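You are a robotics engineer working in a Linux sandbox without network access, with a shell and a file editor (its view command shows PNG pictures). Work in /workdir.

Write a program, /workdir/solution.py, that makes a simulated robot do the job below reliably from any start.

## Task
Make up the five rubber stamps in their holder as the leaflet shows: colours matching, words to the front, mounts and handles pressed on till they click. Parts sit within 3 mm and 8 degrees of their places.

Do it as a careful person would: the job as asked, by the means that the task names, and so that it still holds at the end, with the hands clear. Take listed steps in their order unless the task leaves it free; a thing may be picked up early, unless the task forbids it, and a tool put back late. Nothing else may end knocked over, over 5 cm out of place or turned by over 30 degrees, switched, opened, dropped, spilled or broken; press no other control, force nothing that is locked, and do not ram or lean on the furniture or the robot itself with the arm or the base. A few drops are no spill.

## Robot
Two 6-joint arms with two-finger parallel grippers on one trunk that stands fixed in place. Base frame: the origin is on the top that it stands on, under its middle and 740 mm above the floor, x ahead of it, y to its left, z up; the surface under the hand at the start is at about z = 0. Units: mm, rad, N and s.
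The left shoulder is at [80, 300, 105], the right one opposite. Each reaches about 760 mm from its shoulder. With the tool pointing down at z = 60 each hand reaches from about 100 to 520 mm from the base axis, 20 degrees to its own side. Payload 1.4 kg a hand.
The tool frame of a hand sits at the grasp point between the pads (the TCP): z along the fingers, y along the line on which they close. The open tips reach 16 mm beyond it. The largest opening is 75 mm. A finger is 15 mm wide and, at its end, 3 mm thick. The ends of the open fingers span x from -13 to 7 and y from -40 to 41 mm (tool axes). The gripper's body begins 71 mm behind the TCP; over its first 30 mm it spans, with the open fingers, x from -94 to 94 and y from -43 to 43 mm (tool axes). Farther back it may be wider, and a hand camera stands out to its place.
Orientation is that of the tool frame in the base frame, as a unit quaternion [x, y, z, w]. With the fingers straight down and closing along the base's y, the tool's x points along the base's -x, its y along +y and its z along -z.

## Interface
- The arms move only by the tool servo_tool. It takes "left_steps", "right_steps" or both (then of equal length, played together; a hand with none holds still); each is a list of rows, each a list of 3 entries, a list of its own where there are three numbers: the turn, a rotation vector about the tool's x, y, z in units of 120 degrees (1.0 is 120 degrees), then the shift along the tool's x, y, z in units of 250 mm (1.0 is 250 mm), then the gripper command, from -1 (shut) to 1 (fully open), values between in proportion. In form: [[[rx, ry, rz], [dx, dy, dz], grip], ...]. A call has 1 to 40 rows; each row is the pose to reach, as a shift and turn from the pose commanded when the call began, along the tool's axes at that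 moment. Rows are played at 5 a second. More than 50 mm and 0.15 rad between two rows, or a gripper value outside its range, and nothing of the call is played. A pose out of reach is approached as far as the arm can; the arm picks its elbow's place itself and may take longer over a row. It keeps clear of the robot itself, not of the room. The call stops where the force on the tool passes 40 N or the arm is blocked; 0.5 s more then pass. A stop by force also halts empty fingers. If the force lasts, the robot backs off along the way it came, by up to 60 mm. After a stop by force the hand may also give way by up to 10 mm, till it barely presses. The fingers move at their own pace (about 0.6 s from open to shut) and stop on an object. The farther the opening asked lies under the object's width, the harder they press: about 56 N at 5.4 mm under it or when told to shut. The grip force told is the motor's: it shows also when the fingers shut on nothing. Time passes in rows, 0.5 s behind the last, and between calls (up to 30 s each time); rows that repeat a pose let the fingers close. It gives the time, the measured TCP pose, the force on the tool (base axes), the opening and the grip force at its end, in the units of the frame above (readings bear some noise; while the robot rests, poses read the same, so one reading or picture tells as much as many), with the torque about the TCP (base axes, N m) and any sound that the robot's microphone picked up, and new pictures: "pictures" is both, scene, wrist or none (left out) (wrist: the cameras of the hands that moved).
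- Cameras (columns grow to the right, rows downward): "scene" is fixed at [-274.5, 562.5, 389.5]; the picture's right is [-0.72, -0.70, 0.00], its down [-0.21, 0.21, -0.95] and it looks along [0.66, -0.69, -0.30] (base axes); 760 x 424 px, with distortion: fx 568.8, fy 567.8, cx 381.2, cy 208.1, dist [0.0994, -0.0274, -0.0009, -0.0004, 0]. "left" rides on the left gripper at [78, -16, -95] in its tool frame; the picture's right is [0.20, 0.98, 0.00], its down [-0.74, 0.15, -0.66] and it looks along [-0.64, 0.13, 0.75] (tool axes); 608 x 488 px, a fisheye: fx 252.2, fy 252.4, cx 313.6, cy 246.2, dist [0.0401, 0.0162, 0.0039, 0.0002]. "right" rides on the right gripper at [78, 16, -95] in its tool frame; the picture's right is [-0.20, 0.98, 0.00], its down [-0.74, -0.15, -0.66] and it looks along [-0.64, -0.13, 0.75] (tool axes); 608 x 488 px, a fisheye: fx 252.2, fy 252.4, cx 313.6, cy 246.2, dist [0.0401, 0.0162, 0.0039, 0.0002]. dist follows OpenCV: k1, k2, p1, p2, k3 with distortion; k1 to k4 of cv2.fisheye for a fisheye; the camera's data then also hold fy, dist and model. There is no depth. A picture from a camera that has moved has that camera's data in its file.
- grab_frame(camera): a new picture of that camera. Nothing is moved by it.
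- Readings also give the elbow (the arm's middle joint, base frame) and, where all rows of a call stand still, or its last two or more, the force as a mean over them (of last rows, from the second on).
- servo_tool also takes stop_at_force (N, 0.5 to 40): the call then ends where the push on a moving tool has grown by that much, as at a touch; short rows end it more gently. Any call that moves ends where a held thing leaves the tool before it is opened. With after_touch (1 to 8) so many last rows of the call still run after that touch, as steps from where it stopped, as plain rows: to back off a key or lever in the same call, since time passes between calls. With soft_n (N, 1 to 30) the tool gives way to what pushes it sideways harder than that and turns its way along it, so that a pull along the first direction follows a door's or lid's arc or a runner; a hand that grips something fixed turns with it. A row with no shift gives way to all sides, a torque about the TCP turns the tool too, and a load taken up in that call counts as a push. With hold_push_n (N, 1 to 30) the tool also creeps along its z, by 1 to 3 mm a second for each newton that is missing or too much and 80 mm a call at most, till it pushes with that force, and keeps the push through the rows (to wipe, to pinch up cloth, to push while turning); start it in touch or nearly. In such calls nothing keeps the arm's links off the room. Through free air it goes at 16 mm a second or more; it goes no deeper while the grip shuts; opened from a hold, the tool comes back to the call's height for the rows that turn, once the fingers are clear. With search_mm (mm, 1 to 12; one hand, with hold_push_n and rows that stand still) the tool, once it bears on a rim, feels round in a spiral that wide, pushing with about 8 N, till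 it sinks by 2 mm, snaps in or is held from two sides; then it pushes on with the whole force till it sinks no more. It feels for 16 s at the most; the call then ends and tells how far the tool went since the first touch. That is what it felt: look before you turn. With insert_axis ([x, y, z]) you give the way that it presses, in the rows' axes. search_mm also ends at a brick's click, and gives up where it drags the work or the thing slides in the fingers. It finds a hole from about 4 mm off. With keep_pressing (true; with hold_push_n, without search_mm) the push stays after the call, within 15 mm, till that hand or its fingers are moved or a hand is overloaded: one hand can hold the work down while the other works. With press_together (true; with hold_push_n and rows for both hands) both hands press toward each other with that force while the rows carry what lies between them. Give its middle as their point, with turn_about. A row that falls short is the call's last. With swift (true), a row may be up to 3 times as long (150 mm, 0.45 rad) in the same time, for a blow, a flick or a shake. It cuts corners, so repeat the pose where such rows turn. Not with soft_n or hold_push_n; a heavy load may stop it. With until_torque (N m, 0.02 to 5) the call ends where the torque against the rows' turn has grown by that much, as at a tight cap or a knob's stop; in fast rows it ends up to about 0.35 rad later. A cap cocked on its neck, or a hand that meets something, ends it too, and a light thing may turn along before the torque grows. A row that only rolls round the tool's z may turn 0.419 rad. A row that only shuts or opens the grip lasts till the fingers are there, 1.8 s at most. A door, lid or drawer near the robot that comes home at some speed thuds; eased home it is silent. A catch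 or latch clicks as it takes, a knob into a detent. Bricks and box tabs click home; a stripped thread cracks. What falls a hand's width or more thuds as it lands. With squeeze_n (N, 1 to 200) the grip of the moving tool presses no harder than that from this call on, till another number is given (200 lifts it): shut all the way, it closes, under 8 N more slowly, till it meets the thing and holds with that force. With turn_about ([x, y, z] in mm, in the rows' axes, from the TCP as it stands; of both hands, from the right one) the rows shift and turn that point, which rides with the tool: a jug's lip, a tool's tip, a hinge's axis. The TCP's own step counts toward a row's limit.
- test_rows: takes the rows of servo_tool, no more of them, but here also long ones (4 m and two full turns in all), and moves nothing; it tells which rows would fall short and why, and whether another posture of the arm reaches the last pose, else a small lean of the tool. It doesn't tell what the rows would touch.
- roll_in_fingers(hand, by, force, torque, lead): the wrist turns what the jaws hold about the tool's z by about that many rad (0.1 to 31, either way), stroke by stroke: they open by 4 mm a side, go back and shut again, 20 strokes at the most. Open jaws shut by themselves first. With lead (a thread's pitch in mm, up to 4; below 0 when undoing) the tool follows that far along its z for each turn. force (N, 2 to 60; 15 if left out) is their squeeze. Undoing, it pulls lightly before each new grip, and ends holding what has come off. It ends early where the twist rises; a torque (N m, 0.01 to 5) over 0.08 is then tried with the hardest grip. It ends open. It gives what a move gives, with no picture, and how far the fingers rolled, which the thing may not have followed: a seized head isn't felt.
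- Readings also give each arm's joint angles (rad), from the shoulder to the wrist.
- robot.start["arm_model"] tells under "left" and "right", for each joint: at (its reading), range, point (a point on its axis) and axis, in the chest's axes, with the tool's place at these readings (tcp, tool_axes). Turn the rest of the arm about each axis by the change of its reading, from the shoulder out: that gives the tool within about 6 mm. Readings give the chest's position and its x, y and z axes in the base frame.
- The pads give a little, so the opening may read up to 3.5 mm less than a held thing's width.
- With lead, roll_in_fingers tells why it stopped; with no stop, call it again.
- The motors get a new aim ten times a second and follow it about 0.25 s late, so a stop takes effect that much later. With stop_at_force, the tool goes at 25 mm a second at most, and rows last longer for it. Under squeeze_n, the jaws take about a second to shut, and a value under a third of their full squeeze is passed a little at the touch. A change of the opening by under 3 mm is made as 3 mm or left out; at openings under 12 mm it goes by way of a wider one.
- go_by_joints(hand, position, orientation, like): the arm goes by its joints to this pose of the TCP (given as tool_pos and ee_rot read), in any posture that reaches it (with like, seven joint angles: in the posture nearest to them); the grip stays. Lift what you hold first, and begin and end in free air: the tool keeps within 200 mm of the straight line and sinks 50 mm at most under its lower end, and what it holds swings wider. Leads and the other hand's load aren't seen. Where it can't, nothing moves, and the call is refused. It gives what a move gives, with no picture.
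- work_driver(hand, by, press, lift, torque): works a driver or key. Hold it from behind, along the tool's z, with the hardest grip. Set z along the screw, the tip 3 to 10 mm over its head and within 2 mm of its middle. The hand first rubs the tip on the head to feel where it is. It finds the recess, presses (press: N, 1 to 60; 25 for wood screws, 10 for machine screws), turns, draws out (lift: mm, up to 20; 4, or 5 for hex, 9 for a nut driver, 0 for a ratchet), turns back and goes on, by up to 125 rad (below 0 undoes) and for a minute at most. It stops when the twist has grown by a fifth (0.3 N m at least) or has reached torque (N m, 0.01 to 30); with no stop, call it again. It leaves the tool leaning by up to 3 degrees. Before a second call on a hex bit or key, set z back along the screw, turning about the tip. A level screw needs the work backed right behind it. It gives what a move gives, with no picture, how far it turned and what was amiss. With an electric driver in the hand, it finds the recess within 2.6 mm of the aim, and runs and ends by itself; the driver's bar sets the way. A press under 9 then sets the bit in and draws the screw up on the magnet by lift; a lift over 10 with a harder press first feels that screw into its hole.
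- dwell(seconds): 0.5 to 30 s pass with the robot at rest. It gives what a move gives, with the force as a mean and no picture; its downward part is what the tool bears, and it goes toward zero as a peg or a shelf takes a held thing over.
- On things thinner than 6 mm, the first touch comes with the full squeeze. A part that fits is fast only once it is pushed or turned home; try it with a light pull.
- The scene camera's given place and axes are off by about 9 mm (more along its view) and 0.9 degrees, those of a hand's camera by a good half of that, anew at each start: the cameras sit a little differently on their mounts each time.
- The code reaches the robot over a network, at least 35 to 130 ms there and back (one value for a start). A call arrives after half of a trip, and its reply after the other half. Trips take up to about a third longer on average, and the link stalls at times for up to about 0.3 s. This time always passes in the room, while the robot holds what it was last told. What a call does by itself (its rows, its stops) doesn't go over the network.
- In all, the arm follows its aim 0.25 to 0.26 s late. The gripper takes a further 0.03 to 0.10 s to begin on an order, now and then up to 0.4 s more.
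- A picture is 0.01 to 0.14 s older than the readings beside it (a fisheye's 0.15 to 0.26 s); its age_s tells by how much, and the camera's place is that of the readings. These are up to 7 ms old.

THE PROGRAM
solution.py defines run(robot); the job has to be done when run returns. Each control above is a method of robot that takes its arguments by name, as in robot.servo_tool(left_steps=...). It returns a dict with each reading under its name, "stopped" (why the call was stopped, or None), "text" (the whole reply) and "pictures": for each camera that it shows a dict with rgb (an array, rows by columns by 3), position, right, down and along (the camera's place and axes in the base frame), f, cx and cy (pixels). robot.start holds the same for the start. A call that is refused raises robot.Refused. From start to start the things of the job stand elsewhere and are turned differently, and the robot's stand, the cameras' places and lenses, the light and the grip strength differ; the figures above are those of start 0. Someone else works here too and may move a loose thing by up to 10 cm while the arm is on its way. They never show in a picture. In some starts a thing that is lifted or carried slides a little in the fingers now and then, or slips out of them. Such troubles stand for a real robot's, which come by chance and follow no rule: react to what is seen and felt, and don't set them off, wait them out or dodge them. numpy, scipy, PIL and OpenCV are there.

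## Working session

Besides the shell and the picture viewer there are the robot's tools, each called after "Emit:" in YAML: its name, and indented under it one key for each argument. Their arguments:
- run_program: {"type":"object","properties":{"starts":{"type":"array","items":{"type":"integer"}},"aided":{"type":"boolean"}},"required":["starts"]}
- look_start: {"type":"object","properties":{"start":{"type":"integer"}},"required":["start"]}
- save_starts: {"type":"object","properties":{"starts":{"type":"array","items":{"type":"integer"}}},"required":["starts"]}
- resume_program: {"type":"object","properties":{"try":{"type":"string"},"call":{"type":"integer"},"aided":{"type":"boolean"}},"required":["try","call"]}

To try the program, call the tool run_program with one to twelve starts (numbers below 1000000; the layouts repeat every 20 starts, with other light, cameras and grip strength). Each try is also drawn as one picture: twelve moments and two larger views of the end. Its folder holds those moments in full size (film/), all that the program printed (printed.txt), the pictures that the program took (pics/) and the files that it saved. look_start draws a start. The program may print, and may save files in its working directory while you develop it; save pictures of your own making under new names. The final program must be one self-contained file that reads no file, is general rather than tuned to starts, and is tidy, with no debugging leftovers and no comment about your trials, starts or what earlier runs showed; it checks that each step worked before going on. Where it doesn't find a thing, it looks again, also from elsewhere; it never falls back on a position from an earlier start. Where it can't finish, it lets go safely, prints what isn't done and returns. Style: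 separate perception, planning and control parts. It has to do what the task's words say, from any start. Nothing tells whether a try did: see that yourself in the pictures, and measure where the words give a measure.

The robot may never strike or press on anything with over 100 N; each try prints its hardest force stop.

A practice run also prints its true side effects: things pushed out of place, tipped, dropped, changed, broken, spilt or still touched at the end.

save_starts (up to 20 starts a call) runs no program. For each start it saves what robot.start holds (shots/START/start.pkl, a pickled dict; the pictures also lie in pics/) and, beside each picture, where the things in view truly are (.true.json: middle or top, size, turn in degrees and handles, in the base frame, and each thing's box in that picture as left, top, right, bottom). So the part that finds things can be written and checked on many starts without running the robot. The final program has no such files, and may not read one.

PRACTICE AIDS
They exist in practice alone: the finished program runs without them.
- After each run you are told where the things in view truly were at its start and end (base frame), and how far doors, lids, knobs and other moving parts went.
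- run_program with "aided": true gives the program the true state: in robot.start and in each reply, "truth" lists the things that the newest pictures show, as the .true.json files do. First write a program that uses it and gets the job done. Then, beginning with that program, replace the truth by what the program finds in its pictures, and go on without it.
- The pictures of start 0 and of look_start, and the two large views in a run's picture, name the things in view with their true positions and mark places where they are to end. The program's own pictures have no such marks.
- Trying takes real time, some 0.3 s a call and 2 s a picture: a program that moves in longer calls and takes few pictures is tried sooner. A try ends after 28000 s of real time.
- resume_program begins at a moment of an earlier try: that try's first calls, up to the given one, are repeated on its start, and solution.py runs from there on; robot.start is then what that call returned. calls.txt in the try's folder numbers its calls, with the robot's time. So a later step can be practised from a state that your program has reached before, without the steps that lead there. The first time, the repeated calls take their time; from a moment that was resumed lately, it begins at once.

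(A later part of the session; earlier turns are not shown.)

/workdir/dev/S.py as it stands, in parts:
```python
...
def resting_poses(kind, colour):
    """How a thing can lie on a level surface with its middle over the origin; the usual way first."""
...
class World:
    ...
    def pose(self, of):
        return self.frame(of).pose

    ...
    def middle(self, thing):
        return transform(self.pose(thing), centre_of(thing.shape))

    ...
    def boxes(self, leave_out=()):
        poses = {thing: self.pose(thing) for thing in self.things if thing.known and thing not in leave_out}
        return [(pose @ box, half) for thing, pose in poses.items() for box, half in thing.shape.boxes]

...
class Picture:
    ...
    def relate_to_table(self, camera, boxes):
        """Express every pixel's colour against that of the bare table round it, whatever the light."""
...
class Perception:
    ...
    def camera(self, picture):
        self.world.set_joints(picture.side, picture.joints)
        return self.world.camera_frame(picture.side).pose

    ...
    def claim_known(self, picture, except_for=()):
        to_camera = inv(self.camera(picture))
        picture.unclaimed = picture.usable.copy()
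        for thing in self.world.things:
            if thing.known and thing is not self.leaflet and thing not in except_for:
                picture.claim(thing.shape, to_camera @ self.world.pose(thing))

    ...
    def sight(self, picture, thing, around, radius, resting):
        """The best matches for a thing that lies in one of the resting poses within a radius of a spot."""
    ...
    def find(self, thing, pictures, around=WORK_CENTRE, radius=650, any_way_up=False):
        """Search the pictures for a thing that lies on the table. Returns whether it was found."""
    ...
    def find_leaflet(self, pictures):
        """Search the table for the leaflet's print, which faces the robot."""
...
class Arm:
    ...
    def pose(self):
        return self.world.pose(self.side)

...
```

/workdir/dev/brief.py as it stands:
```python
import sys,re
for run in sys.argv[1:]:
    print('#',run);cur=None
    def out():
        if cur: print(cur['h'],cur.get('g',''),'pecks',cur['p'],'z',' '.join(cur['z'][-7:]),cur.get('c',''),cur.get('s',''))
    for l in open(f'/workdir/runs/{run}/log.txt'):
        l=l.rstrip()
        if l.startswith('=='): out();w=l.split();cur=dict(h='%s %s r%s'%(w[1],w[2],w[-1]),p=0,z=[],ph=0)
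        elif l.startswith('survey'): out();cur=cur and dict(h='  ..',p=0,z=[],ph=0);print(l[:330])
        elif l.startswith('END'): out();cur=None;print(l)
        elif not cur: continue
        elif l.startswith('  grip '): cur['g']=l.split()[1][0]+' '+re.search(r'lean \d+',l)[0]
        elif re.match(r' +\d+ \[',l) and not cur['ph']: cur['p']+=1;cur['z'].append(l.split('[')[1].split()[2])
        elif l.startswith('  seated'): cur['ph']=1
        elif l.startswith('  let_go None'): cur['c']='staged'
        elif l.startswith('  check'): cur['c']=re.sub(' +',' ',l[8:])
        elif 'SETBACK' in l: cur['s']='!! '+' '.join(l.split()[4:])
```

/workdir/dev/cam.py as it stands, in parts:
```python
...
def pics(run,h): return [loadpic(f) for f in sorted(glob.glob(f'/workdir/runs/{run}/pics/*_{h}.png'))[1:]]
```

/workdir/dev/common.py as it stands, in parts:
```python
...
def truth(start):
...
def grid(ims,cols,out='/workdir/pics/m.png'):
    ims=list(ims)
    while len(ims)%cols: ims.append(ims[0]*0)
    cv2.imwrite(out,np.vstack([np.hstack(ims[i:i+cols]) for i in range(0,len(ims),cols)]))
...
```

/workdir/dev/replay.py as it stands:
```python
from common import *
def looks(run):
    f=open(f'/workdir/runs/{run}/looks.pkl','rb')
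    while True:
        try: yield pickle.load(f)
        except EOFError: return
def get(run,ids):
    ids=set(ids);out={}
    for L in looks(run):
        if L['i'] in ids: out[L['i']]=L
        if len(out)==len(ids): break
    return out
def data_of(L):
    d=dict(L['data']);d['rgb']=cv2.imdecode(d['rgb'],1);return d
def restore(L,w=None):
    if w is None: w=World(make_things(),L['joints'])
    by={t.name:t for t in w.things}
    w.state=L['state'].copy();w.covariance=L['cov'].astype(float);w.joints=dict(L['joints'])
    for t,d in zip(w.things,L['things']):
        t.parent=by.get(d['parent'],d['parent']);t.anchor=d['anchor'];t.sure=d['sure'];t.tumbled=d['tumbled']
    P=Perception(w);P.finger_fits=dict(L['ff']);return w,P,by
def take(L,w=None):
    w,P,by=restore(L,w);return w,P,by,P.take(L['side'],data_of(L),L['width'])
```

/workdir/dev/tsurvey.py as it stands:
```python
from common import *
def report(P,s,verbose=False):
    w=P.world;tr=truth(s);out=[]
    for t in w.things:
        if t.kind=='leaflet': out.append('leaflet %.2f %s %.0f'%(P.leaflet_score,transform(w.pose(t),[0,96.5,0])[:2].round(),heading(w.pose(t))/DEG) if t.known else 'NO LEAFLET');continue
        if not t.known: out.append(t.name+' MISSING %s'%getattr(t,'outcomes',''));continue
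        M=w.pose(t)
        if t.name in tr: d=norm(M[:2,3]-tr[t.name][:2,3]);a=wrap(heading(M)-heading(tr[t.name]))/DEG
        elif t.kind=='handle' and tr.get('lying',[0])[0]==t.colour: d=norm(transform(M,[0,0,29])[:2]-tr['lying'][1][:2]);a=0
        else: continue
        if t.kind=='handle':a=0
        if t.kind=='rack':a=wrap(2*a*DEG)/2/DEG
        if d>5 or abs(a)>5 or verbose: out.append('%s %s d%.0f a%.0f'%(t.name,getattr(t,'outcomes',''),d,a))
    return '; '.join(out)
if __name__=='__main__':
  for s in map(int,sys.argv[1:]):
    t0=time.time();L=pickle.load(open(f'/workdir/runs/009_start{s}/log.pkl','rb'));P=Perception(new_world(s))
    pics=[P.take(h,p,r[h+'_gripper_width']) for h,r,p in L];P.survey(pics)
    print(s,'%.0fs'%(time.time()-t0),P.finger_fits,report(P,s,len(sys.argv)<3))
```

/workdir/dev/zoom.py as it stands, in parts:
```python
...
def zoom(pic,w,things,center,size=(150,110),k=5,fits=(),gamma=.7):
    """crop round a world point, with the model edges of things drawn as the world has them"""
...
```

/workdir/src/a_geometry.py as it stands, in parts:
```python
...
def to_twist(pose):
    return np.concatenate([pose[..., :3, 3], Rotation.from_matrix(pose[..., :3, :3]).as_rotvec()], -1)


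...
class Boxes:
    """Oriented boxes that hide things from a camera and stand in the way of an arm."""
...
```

View /workdir/pics/m.png

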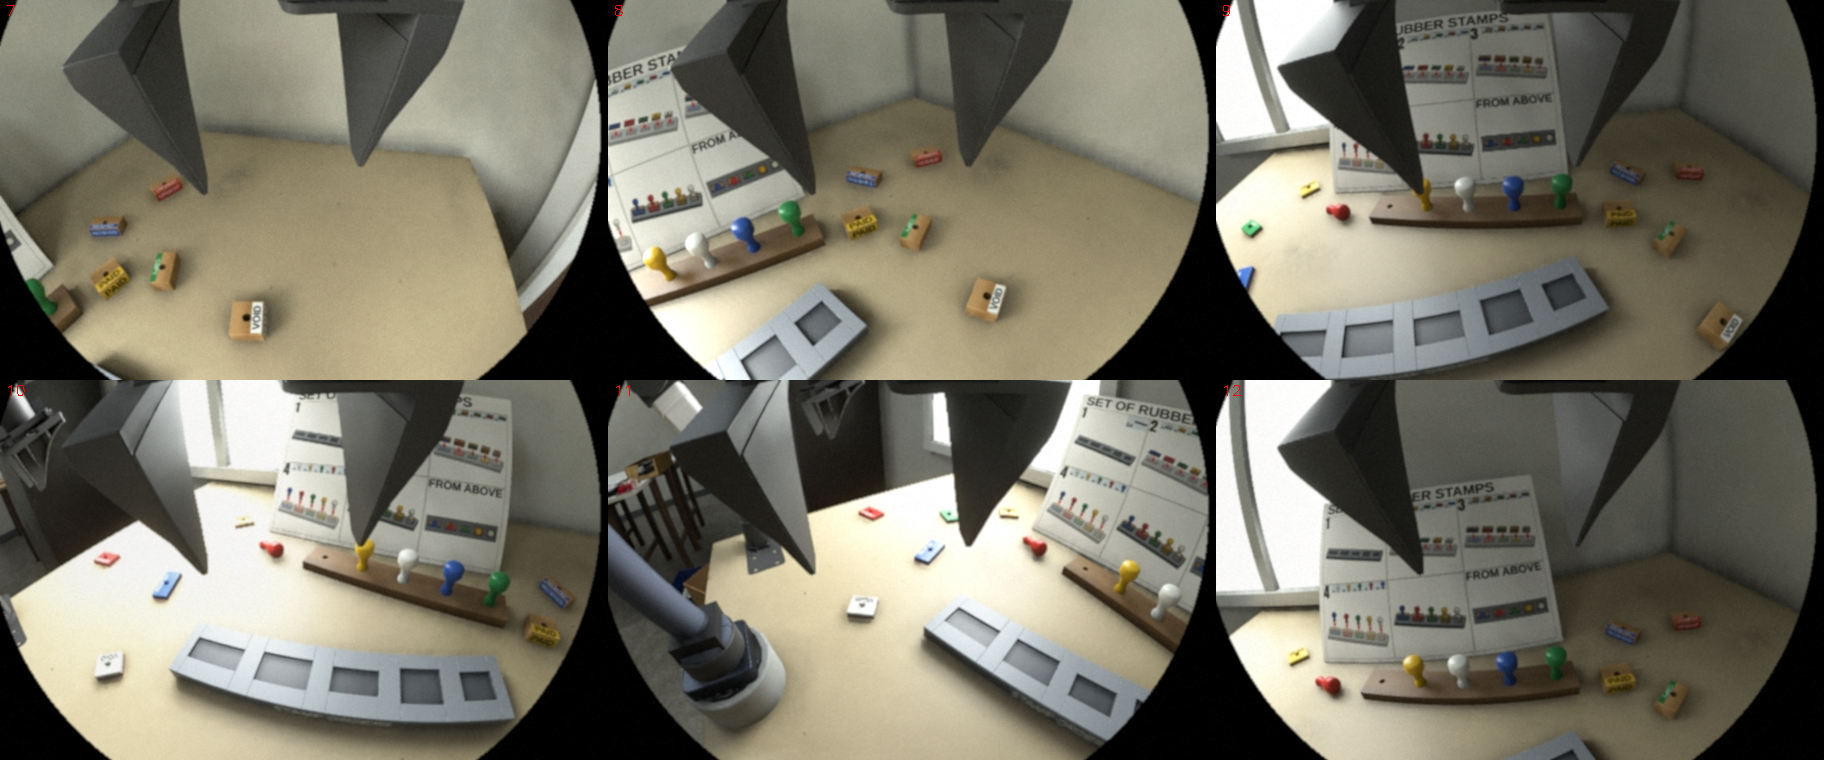

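```bash
cd /workdir; cat src/e_vision.py; sed -n '/^def rack_shape/,/^def /p;/^def holder_shape/,/^def /p' src/b_shapes.py
```

```text
# ======================================================================================
# Perception: fitting a shape to a picture
# ======================================================================================

COLOUR_AXES = np.array([(1, -1, 0), (0, -1, 1), (1 / 3, 1 / 3, 1 / 3)], np.float32).T
COLOUR_LOW, COLOUR_STEP = np.array([-1.1, -1.4, -1.6]), np.array([0.016, 0.02, 0.15])
COLOUR_CELLS = np.array([145, 120, 18])
SWELLING = 0.4
WORK_CENTRE = np.array([320.0, -150, 0])

Fit = namedtuple('Fit', 'pose rows values matched seen detail')


class Picture:
    """A fisheye picture from a wrist camera."""

    def __init__(self, data):
        self.focal, self.centre = np.array([data['f'], data['fy']]), np.array([data['cx'], data['cy']])
        self.distortion = np.r_[np.array(data['dist'])[::-1], 1]
        axes = np.array([data['right'], data['down'], data['along']]).T
        self.read_pose = make_pose(Rotation.from_matrix(axes).as_matrix(), data['position'])
        self.rgb = cv2.GaussianBlur(data['rgb'].astype(np.float32), (0, 0), 0.6)
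        rows, columns = np.indices(self.rgb.shape[:2])
        self.rays = self.ray(np.dstack([columns, rows]))
        self.lens = (np.hypot(columns - self.centre[0], rows - self.centre[1]) < 293) & (rows > 2) & (rows < 370)
        self.usable = self.lens.astype(np.float32)
        self.fits = {}

    def project(self, points):
        x, y, z = np.moveaxis(points, -1, 0)
        radius = np.sqrt(x * x + y * y) + 1e-9
        angle = np.arctan2(radius, z)
        scale = angle * np.polyval(self.distortion, angle * angle) / radius
        return np.stack([x * scale * self.focal[0] + self.centre[0], y * scale * self.focal[1] + self.centre[1]], -1)

    def ray(self, pixels):
        plane = (pixels - self.centre) / self.focal
        angles = np.linspace(0, 1.6, 400)
        angle = np.interp(norm(plane, axis=-1), angles * np.polyval(self.distortion, angles ** 2), angles)
        return np.concatenate([unit(plane) * np.sin(angle)[..., None], np.cos(angle)[..., None]], -1)

    def mask_fingers(self, mount, opening):
        """Mark what the fingers cover as not usable."""
        covered = np.zeros(self.lens.shape, np.uint8)
        root = [(7.25, 0, -46), (-53.5, 20, -46)]
        pieces = (np.r_[FINGER_OUTLINE[:5], [(-22, 7.5, -12)]],
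                  np.r_[FINGER_OUTLINE[[0, 4, 5]], root, [(7.25, 0, -12)]],
                  np.r_[FINGER_OUTLINE[[0, 5]], root, [(7.25, 27, -60), (7.25, 22, -75), (-70, 0, -75), (7.25, 0, -75)]])
        for sign in (-1, 1):
            for piece in pieces:
                corners = transform(inv(mount), (piece + Y * opening / 2) * (1, sign, 1))
                share = np.linspace(0, 1, 6)[:, None, None, None]
                pixels = self.project(corners[:, None] * share + corners * (1 - share)).reshape(-1, 2)
                cv2.fillConvexPoly(covered, cv2.convexHull(np.round(pixels).astype(np.int32)), 1)
        covered = cv2.dilate(covered, np.ones((5, 5), np.uint8))
        self.usable = (self.lens & (covered == 0)).astype(np.float32)

    def relate_to_table(self, camera, boxes):
        """Express every pixel's colour against that of the bare table round it, whatever the light."""
        size = self.rgb.shape[1::-1]
        colour = np.log(self.rgb + 6) @ COLOUR_AXES
        coarse = cv2.resize(colour, None, fx=1 / 8, fy=1 / 8, interpolation=cv2.INTER_AREA)
        eye, rays = camera[:3, 3], self.rays[4::8, 4::8] @ camera[:3, :3].T
        spots = eye + rays * (eye[2] / np.maximum(-rays[..., 2:], 1e-3))
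        bare = cv2.erode(self.usable, np.ones((9, 9)))[4::8, 4::8] > 0
        bare &= (norm(spots - WORK_CENTRE, axis=-1) < 800) & ~boxes.hide(eye, spots.reshape(-1, 3)).reshape(bare.shape)
        likely = bare * np.exp(-(norm(spots - WORK_CENTRE, axis=-1) / 500) ** 4) / (1 + np.exp((coarse[..., 1] + 0.1) / 0.04))
        table = np.array([np.quantile(channel.ravel(), 0.5, weights=likely.ravel() + 1e-9, method='inverted_cdf')
                          for channel in np.moveaxis(coarse, -1, 0)])
        for tolerance, width in (((0.06, 0.12, 0.8), 5.0), ((0.04, 0.07, 0.35), 2.5)):
            weight = (bare * np.exp(-0.5 * (((coarse - table) / tolerance) ** 2).sum(-1)))[..., None]
            total = cv2.GaussianBlur(np.dstack([(coarse - table) * weight, weight]), (0, 0), width)
            table = table + total[..., :3] / (total[..., 3:] + 0.02)
        self.colour = (colour - cv2.resize(table, size, interpolation=cv2.INTER_LINEAR)).astype(np.float32)
        self.unclaimed = self.usable.copy()

    def claim(self, shape, pose):
        """Keep the pixels that a known thing accounts for out of the search for others."""
        pixels = self.project(transform(pose, shape.patches.point))
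        inside = np.zeros(self.lens.shape, np.uint8)
        for part in np.array_split(pixels[np.argsort(shape.patches.point[:, 0])], 1 + int(np.ptp(shape.patches.point[:, 0]) / 90)):
            cv2.fillConvexPoly(inside, cv2.convexHull(np.round(part).astype(np.int32)), 1)
        rows, columns = np.nonzero(cv2.dilate(inside, np.ones((9, 9), np.uint8)))
        own = evidence(self.colour[rows, columns][:, None], np.unique(shape.patches.material)).max(1) > -0.6
        self.unclaimed[rows[own], columns[own]] = 0

    @lru_cache(maxsize=4)
    def softened(self, width):
        return np.log(cv2.GaussianBlur(self.rgb, (0, 0), width) + 10)


def sample(image, pixels, interpolation=cv2.INTER_LINEAR):
    """Values of an image at pixels of any array shape; zero outside."""
    count = pixels.size // 2
    sheet = np.zeros((count // 256 + 1, 256, 2), np.float32)
    sheet.reshape(-1, 2)[:count] = pixels.reshape(-1, 2)
    values = cv2.remap(image, sheet, None, interpolation).reshape((-1,) + image.shape[2:])
    return values[:count].reshape(pixels.shape[:-1] + image.shape[2:])


@lru_cache(maxsize=1)
def evidence_table():
    grid = COLOUR_LOW + COLOUR_STEP * np.moveaxis(np.indices(COLOUR_CELLS, np.float32), 0, -1)
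    likeness = []
    for start, end, width, (darkest, brightest) in PALETTE.values():
        offset, line = grid[..., :2] - start, np.subtract(end, start)
        share = np.clip(offset @ line / (line @ line), 0, 1)
        misfit = (norm(offset - share[..., None] * line, axis=-1) / width) ** 2
        misfit += ((grid[..., 2] - np.clip(grid[..., 2], darkest, brightest)) / 0.2) ** 2
        likeness.append((1 + misfit / 4) ** -3)
    likeness = np.stack(likeness, -1)
    return (2 * likeness / np.maximum(likeness.max(-1, keepdims=True), 0.1) - 1).astype(np.float32)


def evidence(colours, materials):
    """From 1, where no material suits a colour better than this one, down to -1."""
    cells = np.clip((colours - COLOUR_LOW) / COLOUR_STEP + 0.5, 0, COLOUR_CELLS - 1).astype(int)
    return evidence_table()[cells[..., 0], cells[..., 1], cells[..., 2], materials]


def colour_score(picture, patches, poses, mask):
    """For each pose in the camera's frame, how well the picture has the patches' colours: -1 to 1."""
    points = transform(poses, patches.point)
    area = np.maximum(-(points * (patches.area @ np.swapaxes(poses[:, :3, :3], 1, 2))).sum(-1), 0)
    pixels = picture.project(points)
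    agreement = evidence(sample(picture.colour, pixels), patches.material) * sample(mask, pixels)
    return (area * agreement).sum(1) / (area.sum(1) + 1e-9)


def visible_edges(picture, shape, pose, blockers):
    """The edges in sight, with their pixels, half spans, outward normals and plain widths."""
    edges = shape.outline(inv(pose)[:3, 3])
    points = transform(pose, edges.point)
    pixels = picture.project(points)
    span = picture.project(transform(pose, edges.point + edges.along)) - pixels
    normal = unit(span[:, ::-1] * (1, -1))
    inward = picture.project(transform(pose, edges.point + edges.inward)) - pixels
    plain = (inward * normal).sum(1)
    normal *= -np.sign(plain)[:, None]
    around = pixels[:, None] + np.stack([span, -span, 2 * normal, -2 * normal], 1)
    keep = (np.abs(plain) > 1.0) & (norm(span, axis=1) > 0.4) & (sample(picture.usable, around) > 0.9).all(1)
    keep &= ~blockers.hide(np.zeros(3), points) & ~blockers.hide(np.zeros(3), transform(pose, edges.point + edges.inward))
    return select(edges, keep), pixels[keep], span[keep], normal[keep], np.abs(plain[keep])


def find_steps(picture, pixels, span, normal, plain, reach):
    """How far out along its normal each edge's colour ends, and with what contrast."""
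    along = pixels[:, None] + span[:, None] * np.linspace(-0.8, 0.8, 5)[:, None]
    offsets = np.arange(-reach - 2, reach + 2.1, 0.5)
    profile = sample(picture.rgb, along[:, :, None] + normal[:, None, None] * offsets[:, None], cv2.INTER_CUBIC).mean(1)
    depth = np.minimum(plain[:, None], reach + 1.5) * (1.0, 0.8)
    inner = sample(picture.rgb, along[:, :, None] - normal[:, None, None] * depth[:, None, :, None])
    inner = np.median(inner.reshape(len(pixels), -1, 3), axis=1)
    change = norm(profile - inner[:, None], axis=2) / (norm(profile, axis=2).mean(1, keepdims=True) + 15)
    slope = change[:, 2:] - change[:, :-2]
    first = np.clip(1 - change[:, :-6] / (change[:, 6:] + 1e-6), 0, 1)
    rank = np.sqrt(np.maximum(slope[:, 2:-2], 0)) * first * np.exp(-0.5 * (offsets[3:-3] / reach) ** 2)
    rank *= (slope[:, 2:-2] >= slope[:, 1:-3]) & (slope[:, 2:-2] >= slope[:, 3:-1])
    index, best = np.arange(len(pixels)), rank.argmax(1) + 2
    left, peak, right = (slope[index, best + k] for k in (-1, 0, 1))
    fraction = np.clip(0.5 * (left - right) / np.minimum(left - 2 * peak + right, -1e-6), -0.5, 0.5)
    return offsets[best + 1] + 0.5 * fraction, np.where(rank.max(1) > 0, peak, 0)


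def whiten(system, weight, line, bias):
    """Scale equations to unit noise, where all those of one line also share an error of the size `bias`."""
    member = (line == np.unique(line)[:, None]) * weight
    total = member.sum(1, keepdims=True) + 1e-9
    shared = (1 - 1 / np.sqrt(1 + member @ bias[:, None] ** 2)) * (member @ system) / total
    return (system - shared[np.unique(line, return_inverse=True)[1]]) * np.sqrt(weight)[:, None]


def fit_edges(picture, shape, pose, prior, blockers, reaches=(5, 3, 2, 2)):
    """Refine the pose of a shape in the camera's frame; `prior` is a pose with its covariance.

    Blur and glare make a thing look swollen or shrunk all round; that is fitted too, and then left aside.
    """
    nudges = from_twist(np.eye(6) * 1e-4)
    stiffness = inv(prior[1] + spread(0.01, 0.01))
    for reach in reaches:
        edges, pixels, span, normal, plain = visible_edges(picture, shape, pose, blockers)
        if len(pixels) < 6:
            return None
        offset, contrast = find_steps(picture, pixels, span, normal, plain, reach)
        jacobian = ((picture.project(transform(pose @ nudges, edges.point)) - pixels) * normal).sum(-1).T / 1e-4
        precision = (contrast > 0.012) / (0.4 ** 2 + (0.02 / (contrast + 1e-6)) ** 2)
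        pull, residual = to_twist(inv(pose) @ prior[0]), offset
        for scale in (reach / 2, reach / 3, reach / 3, reach / 3):
            weight = precision / (1 + (residual / scale) ** 2) ** 2
            system = whiten(np.c_[np.ones(len(offset)), jacobian, offset], weight, edges.line, 0.25 + 0.6 / plain)
            square = np.linalg.qr(np.r_[np.eye(1, 8) / SWELLING, system], mode='r')
            rows, values = square[1:7, 1:7], square[1:7, 7]
            step = np.linalg.solve(rows.T @ rows + stiffness, rows.T @ values + stiffness @ pull)
            residual = offset - jacobian @ step - (square[0, 7] - square[0, 1:7] @ step) / square[0, 0]
        pose = pose @ from_twist(step)
    matched = int(((np.abs(residual) < 1.0) & (contrast > 0.02)).sum())
    return Fit(pose, rows, values - rows @ step, matched, len(pixels),
               (edges, pixels, normal, offset, residual, contrast))


def search_pose(picture, shape, pose, covariance, blockers, mask, samples=250):
    """The likeliest pose within a spread, by colours and edges, through ever narrower sampling."""
    random = np.random.default_rng(0)
    centre, stiffness = pose, inv(covariance + spread(0.01, 0.01))
    for width in (3.0, 2.0, 2.0, 1.2):
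        twists = random.multivariate_normal(np.zeros(6), covariance, samples, method='eigh')
        twists[0] = 0
        poses = pose @ from_twist(twists)
        away = to_twist(inv(centre) @ poses)
        score = -0.002 * ((away @ stiffness) * away).sum(1)
        patches = shape.surface(inv(pose)[:3, 3])
        patches = select(patches, ~blockers.hide(np.zeros(3), transform(pose, patches.point)))
        if len(patches.point):
            score += colour_score(picture, select(patches, slice(None, None, 1 + len(patches.point) // 150)), poses, mask)
        edges, _, _, normal, _ = visible_edges(picture, shape, pose, blockers)
        if len(normal):
            pixels = picture.project(transform(poses, edges.point))
            outer, inner = (sample(picture.softened(width), pixels + normal * width * sign) for sign in (1.2, -1.2))
            contrast = norm(outer - inner, axis=-1)
            score += (contrast / (contrast + 0.15) * sample(picture.usable, pixels)).mean(1)
        best = twists[np.argsort(-score)[:max(12, samples // 25)]]
        pose = pose @ from_twist(best[:4].mean(0))
        covariance = np.cov(best.T) + 0.08 * covariance
    return pose


def word_side(picture, thing, pose):
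    """Above zero if the lettering on a die's or mount's top lies at its front, below if at its back."""
    x, y = np.array(FOOTPRINT[thing.colour]) / 2
    grid = np.dstack(np.meshgrid(np.arange(3 - x, x - 3, 0.5), np.linspace(6.5, y - 3, 5), DIE_HEIGHT if thing.kind == 'die' else MOUNT_HEIGHT))
    busy = []
    for sign in (-1, 1):
        pixels = picture.project(transform(pose, grid * (1, sign, 1)))
        shade, clear = sample(picture.colour, pixels)[..., 2], sample(picture.usable, pixels) > 0.9
        clear = clear[:, 4:] & clear[:, :-4] & (np.abs(grid[:, 2:-2, 0]) > 5)
        busy.append(np.quantile(np.abs(shade[:, 4:] - shade[:, :-4])[clear], 0.6) + 0.01 if clear.mean() > 0.2 else None)
    return 0.0 if None in busy else float(np.log(busy[0] / busy[1]))


def leaflet_score(picture, poses, per_bar):
    """How clearly the bars of the print stand out from the paper above and below them."""
    share = np.linspace(0, 1, per_bar + 2)[1:-1] if per_bar < 5 else np.linspace(0, 1, per_bar)
    points = np.array([[(x0 + (x1 - x0) * s, y0 + (y1 - y0) * s + side * (half + 9), 0) for side in (0, -1, 1)]
                       for x0, y0, x1, y1, half in LEAFLET_BARS for s in share])
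    pixels = picture.project(transform(poses @ LEAFLET_SHEET, points.reshape(-1, 3)))
    shade = sample(picture.softened(2.0).mean(-1), pixels).reshape(len(poses), -1, 3)
    clear = sample(picture.usable, pixels).reshape(len(poses), -1, 3).min(-1)
    ridge = np.minimum(shade[..., 1], shade[..., 2]) - shade[..., 0] - 0.5 * np.abs(shade[..., 1] - shade[..., 2])
    return (np.clip(ridge / 0.25, -0.5, 1) * clear).mean(1)


def holder_shape():
    x, y, height = HOLDER_SIZE[0] / 2, HOLDER_SIZE[1] / 2, HOLDER_SIZE[2]
    floor = height - POCKET_DEPTH
    shape = Shape(8.0)
    shape.add_box((2 * x, 2 * y, floor), (0, 0, floor / 2))
    shape.add_face((0, 0, height), X * x, Y * y, None, (5, 5, 7, 7), tag='top')
    shape.add_walls(x, y, 0, height, 'slate', (6, 6, 4, 0), tag='wall')
    bars = [-x]
    for colour in COLOURS:
        middle, (a, b) = POCKET_X[colour], np.array(FOOTPRINT[colour]) / 2 + POCKET_PLAY
        bars += [middle - a, middle + a]
        shape.add_face((middle, 0, floor), X * a, Y * b, 'pocket')
        for sign in (-1, 1):
            shape.add_edge((middle + sign * a, -b, height), (middle + sign * a, b, height), Z, X * sign * 5, tag='pocket x')
            shape.add_edge((middle - a, sign * b, height), (middle + a, sign * b, height), Z, Y * sign * 7, tag='pocket y')
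            shape.add_face((middle, sign * (y + b) / 2, height), X * a, Y * (y - b) / 2, 'slate')
            shape.add_box((2 * a, y - b, POCKET_DEPTH), (middle, sign * (y + b) / 2, (floor + height) / 2))
    for left, right in np.reshape(bars + [x], (-1, 2)):
        shape.add_face(((left + right) / 2, 0, height), X * (right - left) / 2, Y * y, 'slate')
        shape.add_box((right - left, 2 * y, POCKET_DEPTH), ((left + right) / 2, 0, (floor + height) / 2))
    return shape.finish()


def rack_shape():
def rack_shape():
    x, y, height = RACK_SIZE[0] / 2, RACK_SIZE[1] / 2, RACK_SIZE[2]
    shape = Shape(8.0)
    shape.add_box(RACK_SIZE, (0, 0, height / 2))
    shape.add_face((0, 0, height), X * x, Y * y, 'brown', (8, 8, 8, 8), tag='top')
    shape.add_walls(x, y, 0, height, 'brown', (6, 6, 6, 0), tag='wall')
    return shape.finish()


def leaflet_shape():
```

```bash
cd /workdir; cat >> dev/replay.py <<'E'
def survey_pics(run):
    Ls=[]
    for L in looks(run):
        if L['tag']!='survey': break
        Ls.append(L)
    w,P,by=restore(Ls[0]);pics=[P.take(L['side'],data_of(L),L['width']) for L in Ls]
    return w,P,by,pics
E
cat > dev/t41.py <<'E'
from replay import *
from tsurvey import report
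from zoom import zoom
run=sys.argv[1];start=int(run.split('start')[1]);w,P,by,pics=survey_pics(run);tr=truth(start)
R=[p for p in pics if p.side=='right']
P.find(P.holder,R);P.find_leaflet(R)
for p in pics: p.relate_to_table(P.camera(p),Boxes(w.boxes()))
for p in R:
    P.claim_known(p,[P.rack])
    for s in P.sight(p,P.rack,WORK_CENTRE,650,resting_poses('rack',None)[:1]):
        print(pics.index(p),'%.2f'%s.score,(to_twist(inv(tr['rack'])@s.pose)/[1,1,1,DEG,DEG,DEG]).round())
P.find(P.rack,R);print(P.rack.outcomes,(to_twist(inv(tr['rack'])@w.pose(P.rack))/[1,1,1,DEG,DEG,DEG]).round())
grid([zoom(p,w,[P.rack],w.middle(P.rack),(300,150),3) for p in (R[2],R[3],R[5])],2)
E
cd dev; OMP_NUM_THREADS=1 python t41.py 019_start0
```

```text
8 1.18 [ 2. -3. -0.  0. -0. -0.]
8 0.97 [ 50.  -2.  -1.  -0.   0. 180.]
8 1.09 [-31.  -1.  -2.  -0.  -0.  -0.]
8 0.79 [109.  -2.  -1.  -0.  -0.   0.]
9 1.18 [42.  1. -3. -0. -0. -0.]
9 1.07 [-32.  -2.  -0.  -0.   0.   0.]
9 1.07 [84. -2. -0. -0. -0. -0.]
10 1.35 [-627. -224.   -5.   -1.   -0.   97.]
10 1.29 [-615. -186.    1.    0.   -0.   95.]
10 1.62 [  3.  -0.  -1.   0.   0. 180.]
10 1.29 [-612. -242.   -0.    0.   -0.   96.]
11 1.25 [-658. -195.   -0.    0.   -0.  -64.]
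11 1.24 [-631. -155.   -2.   -0.    0.   97.]
11 1.27 [-613. -235.    2.    0.    0.   96.]
11 1.05 [-649. -238.   -2.   -0.   -0.  119.]
12 1.06 [ 35.  -1.  -0.   0.   0. 180.]
12 0.97 [-29.  -0.  -2.  -0.  -0.  -0.]
12 0.93 [90. -1. -2. -0.  0. -0.]
[206, 17, 11, 12, -5, 23, 19] [  2.  -1.  -0.   0.  -0. 180.]
```

```bash
cd /workdir; python dev/brief.py 019_start19 | cut -c1-250 | head -48; grep -n -A14 "== yellow die" runs/019_start7/log.txt | head -22 | cut -c1-200
```

```text
# 019_start19
survey leaflet 2.52 [507. 108.] -45 [('left', [0.2, -0.2, 0.0, -0.2, 1.9, -6.3]), ('right', [-0.0, 0.0, 0.0, -6.9, -0.5, -2.7])] {'left': 7, 'right': 7}
blue die r130 r lean 10 pecks 0 z   !! the fingers did not get round it
blue die r150 r lean 10 pecks 2 z 3.9 -0.5 True [ 0.2 0. 0. -0. 0.2 -0. ] 
red die r184 r lean 0 pecks 17 z -0.1 -0.1 3.3 -0.2 -0.1 -0. -0.2 True [ 0.4 -0.3 0.1 0.1 0.1 0.1] 
green die r246 r lean 14 pecks 2 z 5. 0.4 True [ 0.1 0.5 0.1 -0.1 0.4 0.2] 
yellow die r274 l lean 0 pecks 0 z  staged 
yellow die r295 r lean 7 pecks 30 z 4.2 4. 4.1 2.7 2.7 4. 2.4 True [-0.3 0.3 -0. 0. -0.3 -0. ] 
white die r374 r lean 0 pecks 0 z  staged 
white die r396 r lean 0 pecks 3 z 3.6 3.3 -0.5 True [-0.2 0.2 -0. -0. -0.1 -0.1] 
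blue mount r421 r lean 37 pecks 0 z   !! the fingers did not get round it
blue mount r435 r lean 37 pecks 0 z   !! the arm does not get there
blue mount r456 r lean 0 pecks 1 z 0.6 True [-0.2 0.2 -0. -0.1 -0.1 -0.2] 
red mount r481 r lean 30 pecks 0 z   !! the fingers did not get round it
red mount r491 r lean 30 pecks 0 z   !! the fingers did not get round it
red mount r502 r lean 30 pecks 0 z   !! the fingers did not get round it
red mount r512 r lean 30 pecks 0 z   !! the fingers did not get round it
green mount r522 r lean 0 pecks 2 z 5.1 0.8 True [ 0.4 0. -0.1 -0.1 0.2 -0.1] 
yellow mount r550 r lean 14 pecks 1 z 0.7 True [ 0.4 -0. 0.1 -0.1 0.1 -0. ] 
white mount r579 r lean 14 pecks 0 z  staged 
white mount r601 r lean 7 pecks 1 z 0.8 True [-0.1 -0.3 -0.1 -0.1 0. -0. ] 
red mount r626 r lean 30 pecks 0 z   !! the fingers did not get round it
red mount r638 r lean 30 pecks 0 z   !! the fingers did not get round it
red mount r647 r lean 30 pecks 0 z  staged 
red mount r673 r lean 0 pecks 1 z 0.6 True [ 0.1 -0. 0. 0.1 0.1 -0.6] 
blue handle r697 r lean 7 pecks 1 z 1.4 True [ -0.2 0.3 0. -0. -0.1 150. ] 
red handle r718 r lean 7 pecks 1 z 1.4 True [ -0.2 0.1 0.1 0.1 -0.2 165. ] 
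green handle r742 r lean 44 pecks 1 z 2.8 staged !! the arm does not get there
green handle r780 r lean 44 pecks 1 z -1.3 staged !! the arm does not get there
green handle r811 r lean 44 pecks 1 z -2.1 True [ -0.1 0.6 -0.3 -0.9 -0.3 -45. ] 
green handle r839 r lean 7 pecks 0 z   !! it has moved
green handle r845 r lean 7 pecks 0 z   !! it has moved
yellow handle r852 r lean 7 pecks 1 z 0.7 False [ 0. 0. 0. 0. 0. 150.] !! it is not in its place
yellow handle r885  pecks 0 z   !! the arm does not get there
yellow handle r892  pecks 0 z   !! there is no clear path
yellow handle r900  pecks 0 z   !! there is no clear path
white handle r907 r lean 7 pecks 1 z 1.2 True [ 0.1 -0.3 0.1 0. 0.2 -120. ] 
green handle r938 r lean 7 pecks 0 z   !! it has moved
green handle r946 r lean 7 pecks 0 z   !! it has moved
green handle r953 r lean 7 pecks 0 z   !! it has moved
green handle r958 r lean 7 pecks 0 z   !! it has moved
yellow handle r964  pecks 0 z   !! there is no clear path
yellow handle r974  pecks 0 z   !! there is no clear path
yellow handle r983  pecks 0 z   !! there is no clear path
yellow handle r993  pecks 0 z   !! there is no clear path
END real 1012 calls 1036 looks 169
67:== yellow die call 185 t 0 real 236
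68-  look 35 r view<locate dy:34/46 L:13/20 hr:28/45
69-  look 36 l view<locate dy:38/59 R:30/62 L:23/36 hr:21/52 hy:11/30 hw:12/23
70-  look 37 r pick dy:48/48 R:38/52 L:32/42 hb:20/22 hr:44/58 hy:34/40 hw:32/33
71-  grip right [491.   1.  23.] lean 22 w 40.0 hold [ 0.  -4.1 22.9] room 0.47
72-  look 38 r grip dy:47/48 R:22/32 L:16/26 hr:44/52 hy:22/25
73-  gripped 38.7 inhand [ 0.2  0.1 -2.1 -0.1 -0.  -0. ]
74-  look 39 r check_hold<check_hold dy:33/33 H:142/171 R:94/94 L:23/37 db:30/35 dr:40/42 dg:21/36 mg:64/75 mw:68/78 hg:9/13 hy:35/42 hw:31/47
75-    before [ -2.1 -10.1  39.3   0.3   0.1  -0.3] after [-3.5 -8.9 39.7  0.4  0.3 -0.3] inhand [ 0.1  0.7 -2.1 -0.   0.1 -0.1] w 38.7
76-   call 212 servo_tool stopped in row 3 (right hand): the held thing left the tool; the commanded pose is now the measured one []
77-  !! SETBACK yellow die it slipped out of the fingers
78:== yellow die call 216 t 392 real 259
79-  look 40 r view<locate H:126/134 R:80/80 L:15/19 db:14/19 dr:33/55 dg:33/50 mg:30/34 my:40/50 mw:61/78 hg:55/61 hy:46/52 hw:22/35 dy:20/32
80-  !! SETBACK yellow die no hand can take it
81:== yellow die call 219 t 0 real 261
82-  look 41 r view<locate H:123/130 dy:21/32 R:82/82 L:18/23 dr:42/43 dg:36/38 mg:41/49 my:45/49 mw:66/78 hg:52/61 hy:48/54 hw:31/45
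83-  !! SETBACK yellow die no hand can take it
84:== yellow die call 223 t 0 real 265
85-  look 42 r view<locate H:127/130 dy:22/32 R:81/81 L:17/22 dr:34/43 dg:36/38 mg:42/51 my:43/49 mw:53/78 hg:51/58 hy:49/54 hw:29/44
86-  !! SETBACK yellow die no hand can take it
87-== white die call 226 t 0 real 268
88-  look 43 l view<locate dw:38/38 R:71/72 L:15/16
```

View /workdir/runs/019_start19/film.png

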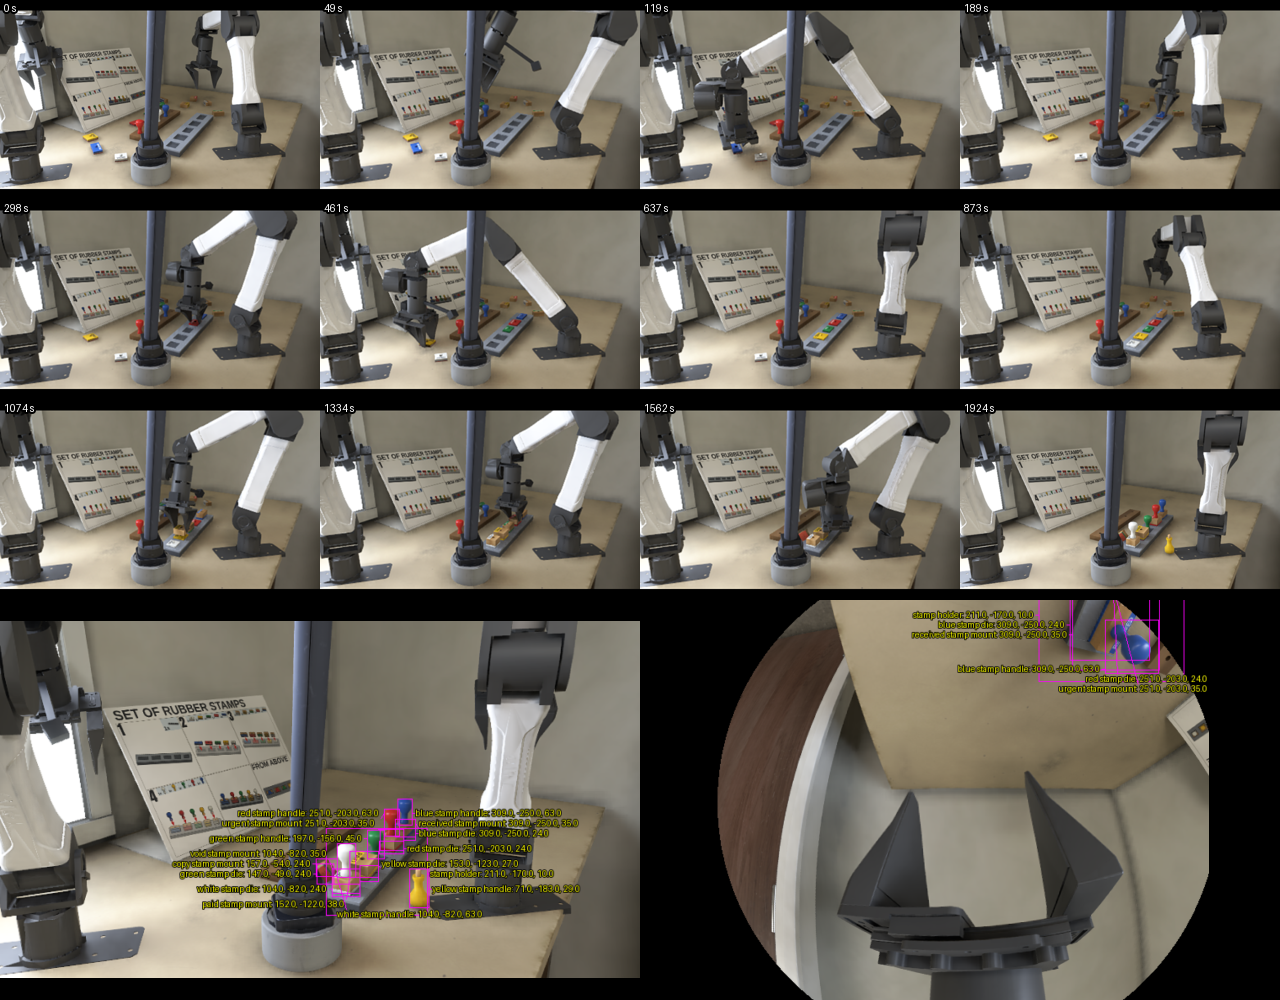

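```bash
cd /workdir; awk '/== green handle/{c++} c>=1' runs/019_start19/log.txt | head -75 | cut -c1-230
```

```text
== green handle call 775 t 0 real 742
  look 127 r view<locate hg:50/56 L:14/27
  look 128 r pick hg:30/34 R:30/35 L:21/45
  grip right [ 514. -137.   22.] lean 44 w 26.6 hold [-7.   0.  52.1] room 0.84
  look 129 r grip hg:25/28 R:27/29 L:23/44
  gripped 25.1 inhand [-0.1  0.1 -0.3  0.   0.2 -0. ]
  look 130 r check_hold<check_hold hg:11/14 H:88/105 R:116/118 mb:40/45 mr:17/20 my:58/73 mw:60/62 hb:35/60 hr:28/39 hy:51/58 hw:48/56
    before [-14.6   1.8  39.    0.7  -0.3  -0.1] after [-12.6   2.7  39.    0.8  -0.1  -0.3] inhand [ 0.4  0.1  0.3  0.   0.2 -0. ] w 25.1
  look 131 r check_hold<check_hold hg:15/15 H:97/102 R:111/118 mb:32/39 mr:26/30 my:61/73 mw:61/62 hb:44/56 hr:29/43 hy:46/56 hw:51/58
    before [ 0.2 -0.7 10.9  0.   0.  -0.2] after [ 0.2 -0.2  9.9  0.2  0.1 -0.3] inhand [ 0.4  0.1  0.6  0.1  0.2 -0. ] w 25.1
      802 [ 0.4 -1.4  2.8 -0.4 -0.3  0. ] F [ 0.1 -0.1  2.3] 
  seated [ 0.4 -1.4  2.8 -0.4 -0.3  0. ]
   call 803 servo_tool None ["right hand out of reach, approached as far as the arm can: row 4 (row 4: the arm would meet the robot's body; "]
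  !! SETBACK green handle the arm does not get there
   call 805 servo_tool None ["right hand out of reach, approached as far as the arm can: row 2 (row 2: the arm would meet the robot's body; "]
  look 132 r check_hold<check_hold hg:7/15
    before [ 239.2  112.9    7.2   95.3   33.8 -111.3] after [ 239.1  113.     7.4   95.4   33.7 -111.4] inhand [ 0.4  0.1  0.6  0.1  0.2 -0. ] w 25.1
      812 [ 254.1  124.7  -22.4   95.5   33.8 -111.1] F [-0.4 -0.6  2.4] 
  let_go None [113.4 112.8   9.3] clicks 0
== green handle call 816 t 1520 real 780
  look 133 r pick hg:26/34 R:23/23 L:1/16
  grip right [136.  69.  22.] lean 44 w 26.6 hold [-6.7  0.  52. ] room 0.92
  look 134 r grip hg:22/28 R:18/19 L:1/14
  gripped 25.2 inhand [-1.4  0.2  0.4  0.1  0.3  0. ]
  look 135 r check_hold<check_hold hg:12/14 H:65/66 R:118/118 L:10/31 mb:34/41 mr:28/50 mg:10/17 my:18/20 hb:47/54 hr:31/45 hy:46/56 hw:51/56
    before [-17.2   4.4  42.5   0.8   0.2   0.3] after [-17.2   0.8  40.9   0.5   0.3  -0.1] inhand [-1.4 -0.5 -0.3  0.3  0.4 -0. ] w 25.2
  look 136 r check_hold<check_hold hg:13/13 H:65/66 R:119/119 L:9/29 mb:32/38 mr:29/48 my:9/21 hb:52/56 hr:29/45 hy:49/54 hw:45/54
    before [-0.  -0.6 11.3 -0.4 -0.1  0. ] after [ 0.5 -1.9 11.  -0.6 -0.2 -0.1] inhand [-1.3 -0.6 -0.7  0.3  0.5 -0. ] w 25.2
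      838 [-0.5  0.3 -1.3  0.4  0.   0.1] F [0.1 0.  0.5] 
  seated [-0.5  0.3 -1.3  0.4  0.   0.1]
   call 839 servo_tool None ["right hand out of reach, approached as far as the arm can: row 4 (row 4: the arm would meet the robot's body; "]
  !! SETBACK green handle the arm does not get there
  look 137 r check_hold<check_hold hg:13/14 R:23/23 L:0/17
    before [-110.1  239.5    9.    36.2   75.3  -41.3] after [-112.8  242.6    8.7   35.6   73.7  -41.7] inhand [-0.5 -0.6 -3.9  0.3 -1.4  0. ] w 25.2
      849 [-124.8  253.6  -25.4   35.7   75.7  -41.8] F [-0.2 -0.7  1.8] 
  let_go None [113.8 112.8   6.3] clicks 0
== green handle call 853 t 1585 real 811
  look 138 r pick hg:29/33 R:23/23 L:2/16
  grip right [140.  68.  22.] lean 44 w 26.6 hold [-6.7 -0.  52. ] room 0.90
  look 139 r grip hg:24/28 R:18/20 L:0/15
  gripped 25.2 inhand [-1.6  0.1  0.3  0.1  0.3  0. ]
  look 140 r check_hold<check_hold hg:12/12 H:67/85 R:112/118 L:2/15 mb:42/45 mg:0/15 my:26/73 mw:58/62 hb:42/58 hr:13/28 hy:46/57 hw:46/50
    before [-14.    0.2  40.7  -0.3  -0.1  -0.1] after [-13.4   0.3  40.4  -0.4  -0.2   0.3] inhand [-2.   0.1  0.6  0.1  0.1  0. ] w 25.2
  look 141 r check_hold<check_hold hg:13/13 H:85/97 R:117/119 mb:26/31 mr:9/18 my:26/73 mw:55/62 hb:32/40 hr:18/21 hy:48/60 hw:53/60
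    before [ 0.6 -0.8 13.3 -0.4  0.1  0.2] after [ 0.5  0.1 13.2 -0.3  0.2  0. ] inhand [-2.   0.1  0.8  0.2  0.1  0. ] w 25.2
      876 [ 0.7  0.7 -2.1  0.1 -0.1  0.1] F [-1.4 -0.2 -0.1] 
  seated [ 0.7  0.7 -2.1  0.1 -0.1  0.1]
      877 [-12.9   2.7 -18.    0.8   4.5   0.3] F [ 0.   0.5 12.9] 
      878 [-13.6   2.9 -19.1   1.    4.7   0.2] F [ 1.   1.5 16.3] 
      879 [-14.6   2.9 -20.1   1.    4.8   0.3] F [ 2.   2.  18.3] 
      880 [-14.4   4.8 -21.7   1.4   4.8   0.3] F [ 2.4  1.6 22.7] 
      881 [ 2.7  0.9 -3.1  0.5 -0.8 -0.1] F [ 0.9 -0.1 -0.7] 
  let_go green mount [ 194.2 -154.8   31.1] clicks 0
  look 142 r check_seated H:66/76 hg:14/28 R:116/118 L:3/16 my:31/73 mw:61/62 hr:5/12 hy:45/56 hw:46/50
  look 143 r view<check_seated H:121/146 hg:29/48 R:64/106 L:10/15 db:8/22 dw:10/17 mb:36/82 mr:49/82 mg:31/57 my:39/101 mw:23/86 hb:13/56 hr:14/56 hy:17/26 hw:24/54
  check True [ -0.1   0.6  -0.3  -0.9  -0.3 -45. ]
== green handle call 890 t 0 real 839
  look 144 r press_again H:129/147 R:80/80 L:10/16 dr:12/22 dw:14/18 mb:68/78 mr:65/81 mg:7/54 my:25/75 mw:83/86 hb:51/52 hr:26/32 hg:16/58 hy:19/19 hw:39/54
  grip right [ 193. -159.   87.] lean 7 w 26.6 hold [-0.4  0.6 53. ] room 0.36
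  look 145 r grip hg:21/44 H:112/145 R:62/62 L:9/22 db:17/19 dr:10/22 dw:14/17 mb:61/76 mr:72/84 mg:12/55 my:15/75 mw:81/86 hb:52/54 hr:47/51 hw:38/52
  !! SETBACK green handle it has moved
== green handle call 902 t 1665 real 845
  look 146 r press_again H:123/142 R:85/85 L:10/18 dr:10/20 dw:12/15 mb:65/76 mr:66/81 mg:5/54 my:26/75 mw:83/86 hb:52/54 hr:41/43 hg:9/52 hw:39/54
  grip right [ 193. -159.   87.] lean 7 w 26.6 hold [-0.4  0.6 53. ] room 0.36
  look 147 r grip hg:23/58 H:118/144 R:61/61 L:8/21 db:14/19 dr:10/22 dw:13/17 mb:54/76 mr:67/82 mg:15/55 my:22/75 mw:83/86 hb:53/54 hr:47/51 hw:42/52
  !! SETBACK green handle it has moved
== yellow handle call 914 t 1680 real 852
  look 148 r pick H:25/39 hy:41/58 R:113/113 L:13/38 my:10/29 mw:31/31 hw:47/58
  grip right [261. -35.  59.] lean 7 w 26.6 hold [ 0.4 -0.7 52.9] room 0.40
  look 149 r grip hy:50/58 H:19/30 R:97/97 L:11/29 hw:52/58
  gripped 25.2 inhand [ 0.3 -0.6  1.3  0.1  0.1  0. ]
  look 150 r check_hold<check_hold hy:31/34 H:110/129 R:78/78 L:9/15 dr:11/19 mb:60/74 mr:69/81 mg:14/74 my:27/75 mw:66/67 hb:52/56 hr:52/56 hg:17/56 hw:17/20
    before [-0.2  0.  45.6  0.6  0.7 -0.2] after [ 0.3 -2.  45.9  0.4 -0.  -0.1] inhand [ 0.8 -0.8  1.5  0.1 -0.5  0. ] w 25.2
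  look 151 r check_hold<check_hold hy:24/34 H:103/131 R:67/67 L:8/12 db:16/17 dr:10/22 mb:61/72 mr:67/81 mg:17/75 my:19/55 mw:82/86 hb:48/52 hr:56/56 hg:12/56
    before [ 0.2  0.2 11.7 -0.1  0.   0.2] after [ 0.7 -0.8 11.5 -0.2  0.1  0.2] inhand [ 0.7 -0.8  1.4  0.2 -0.4  0. ] w 25.2
```

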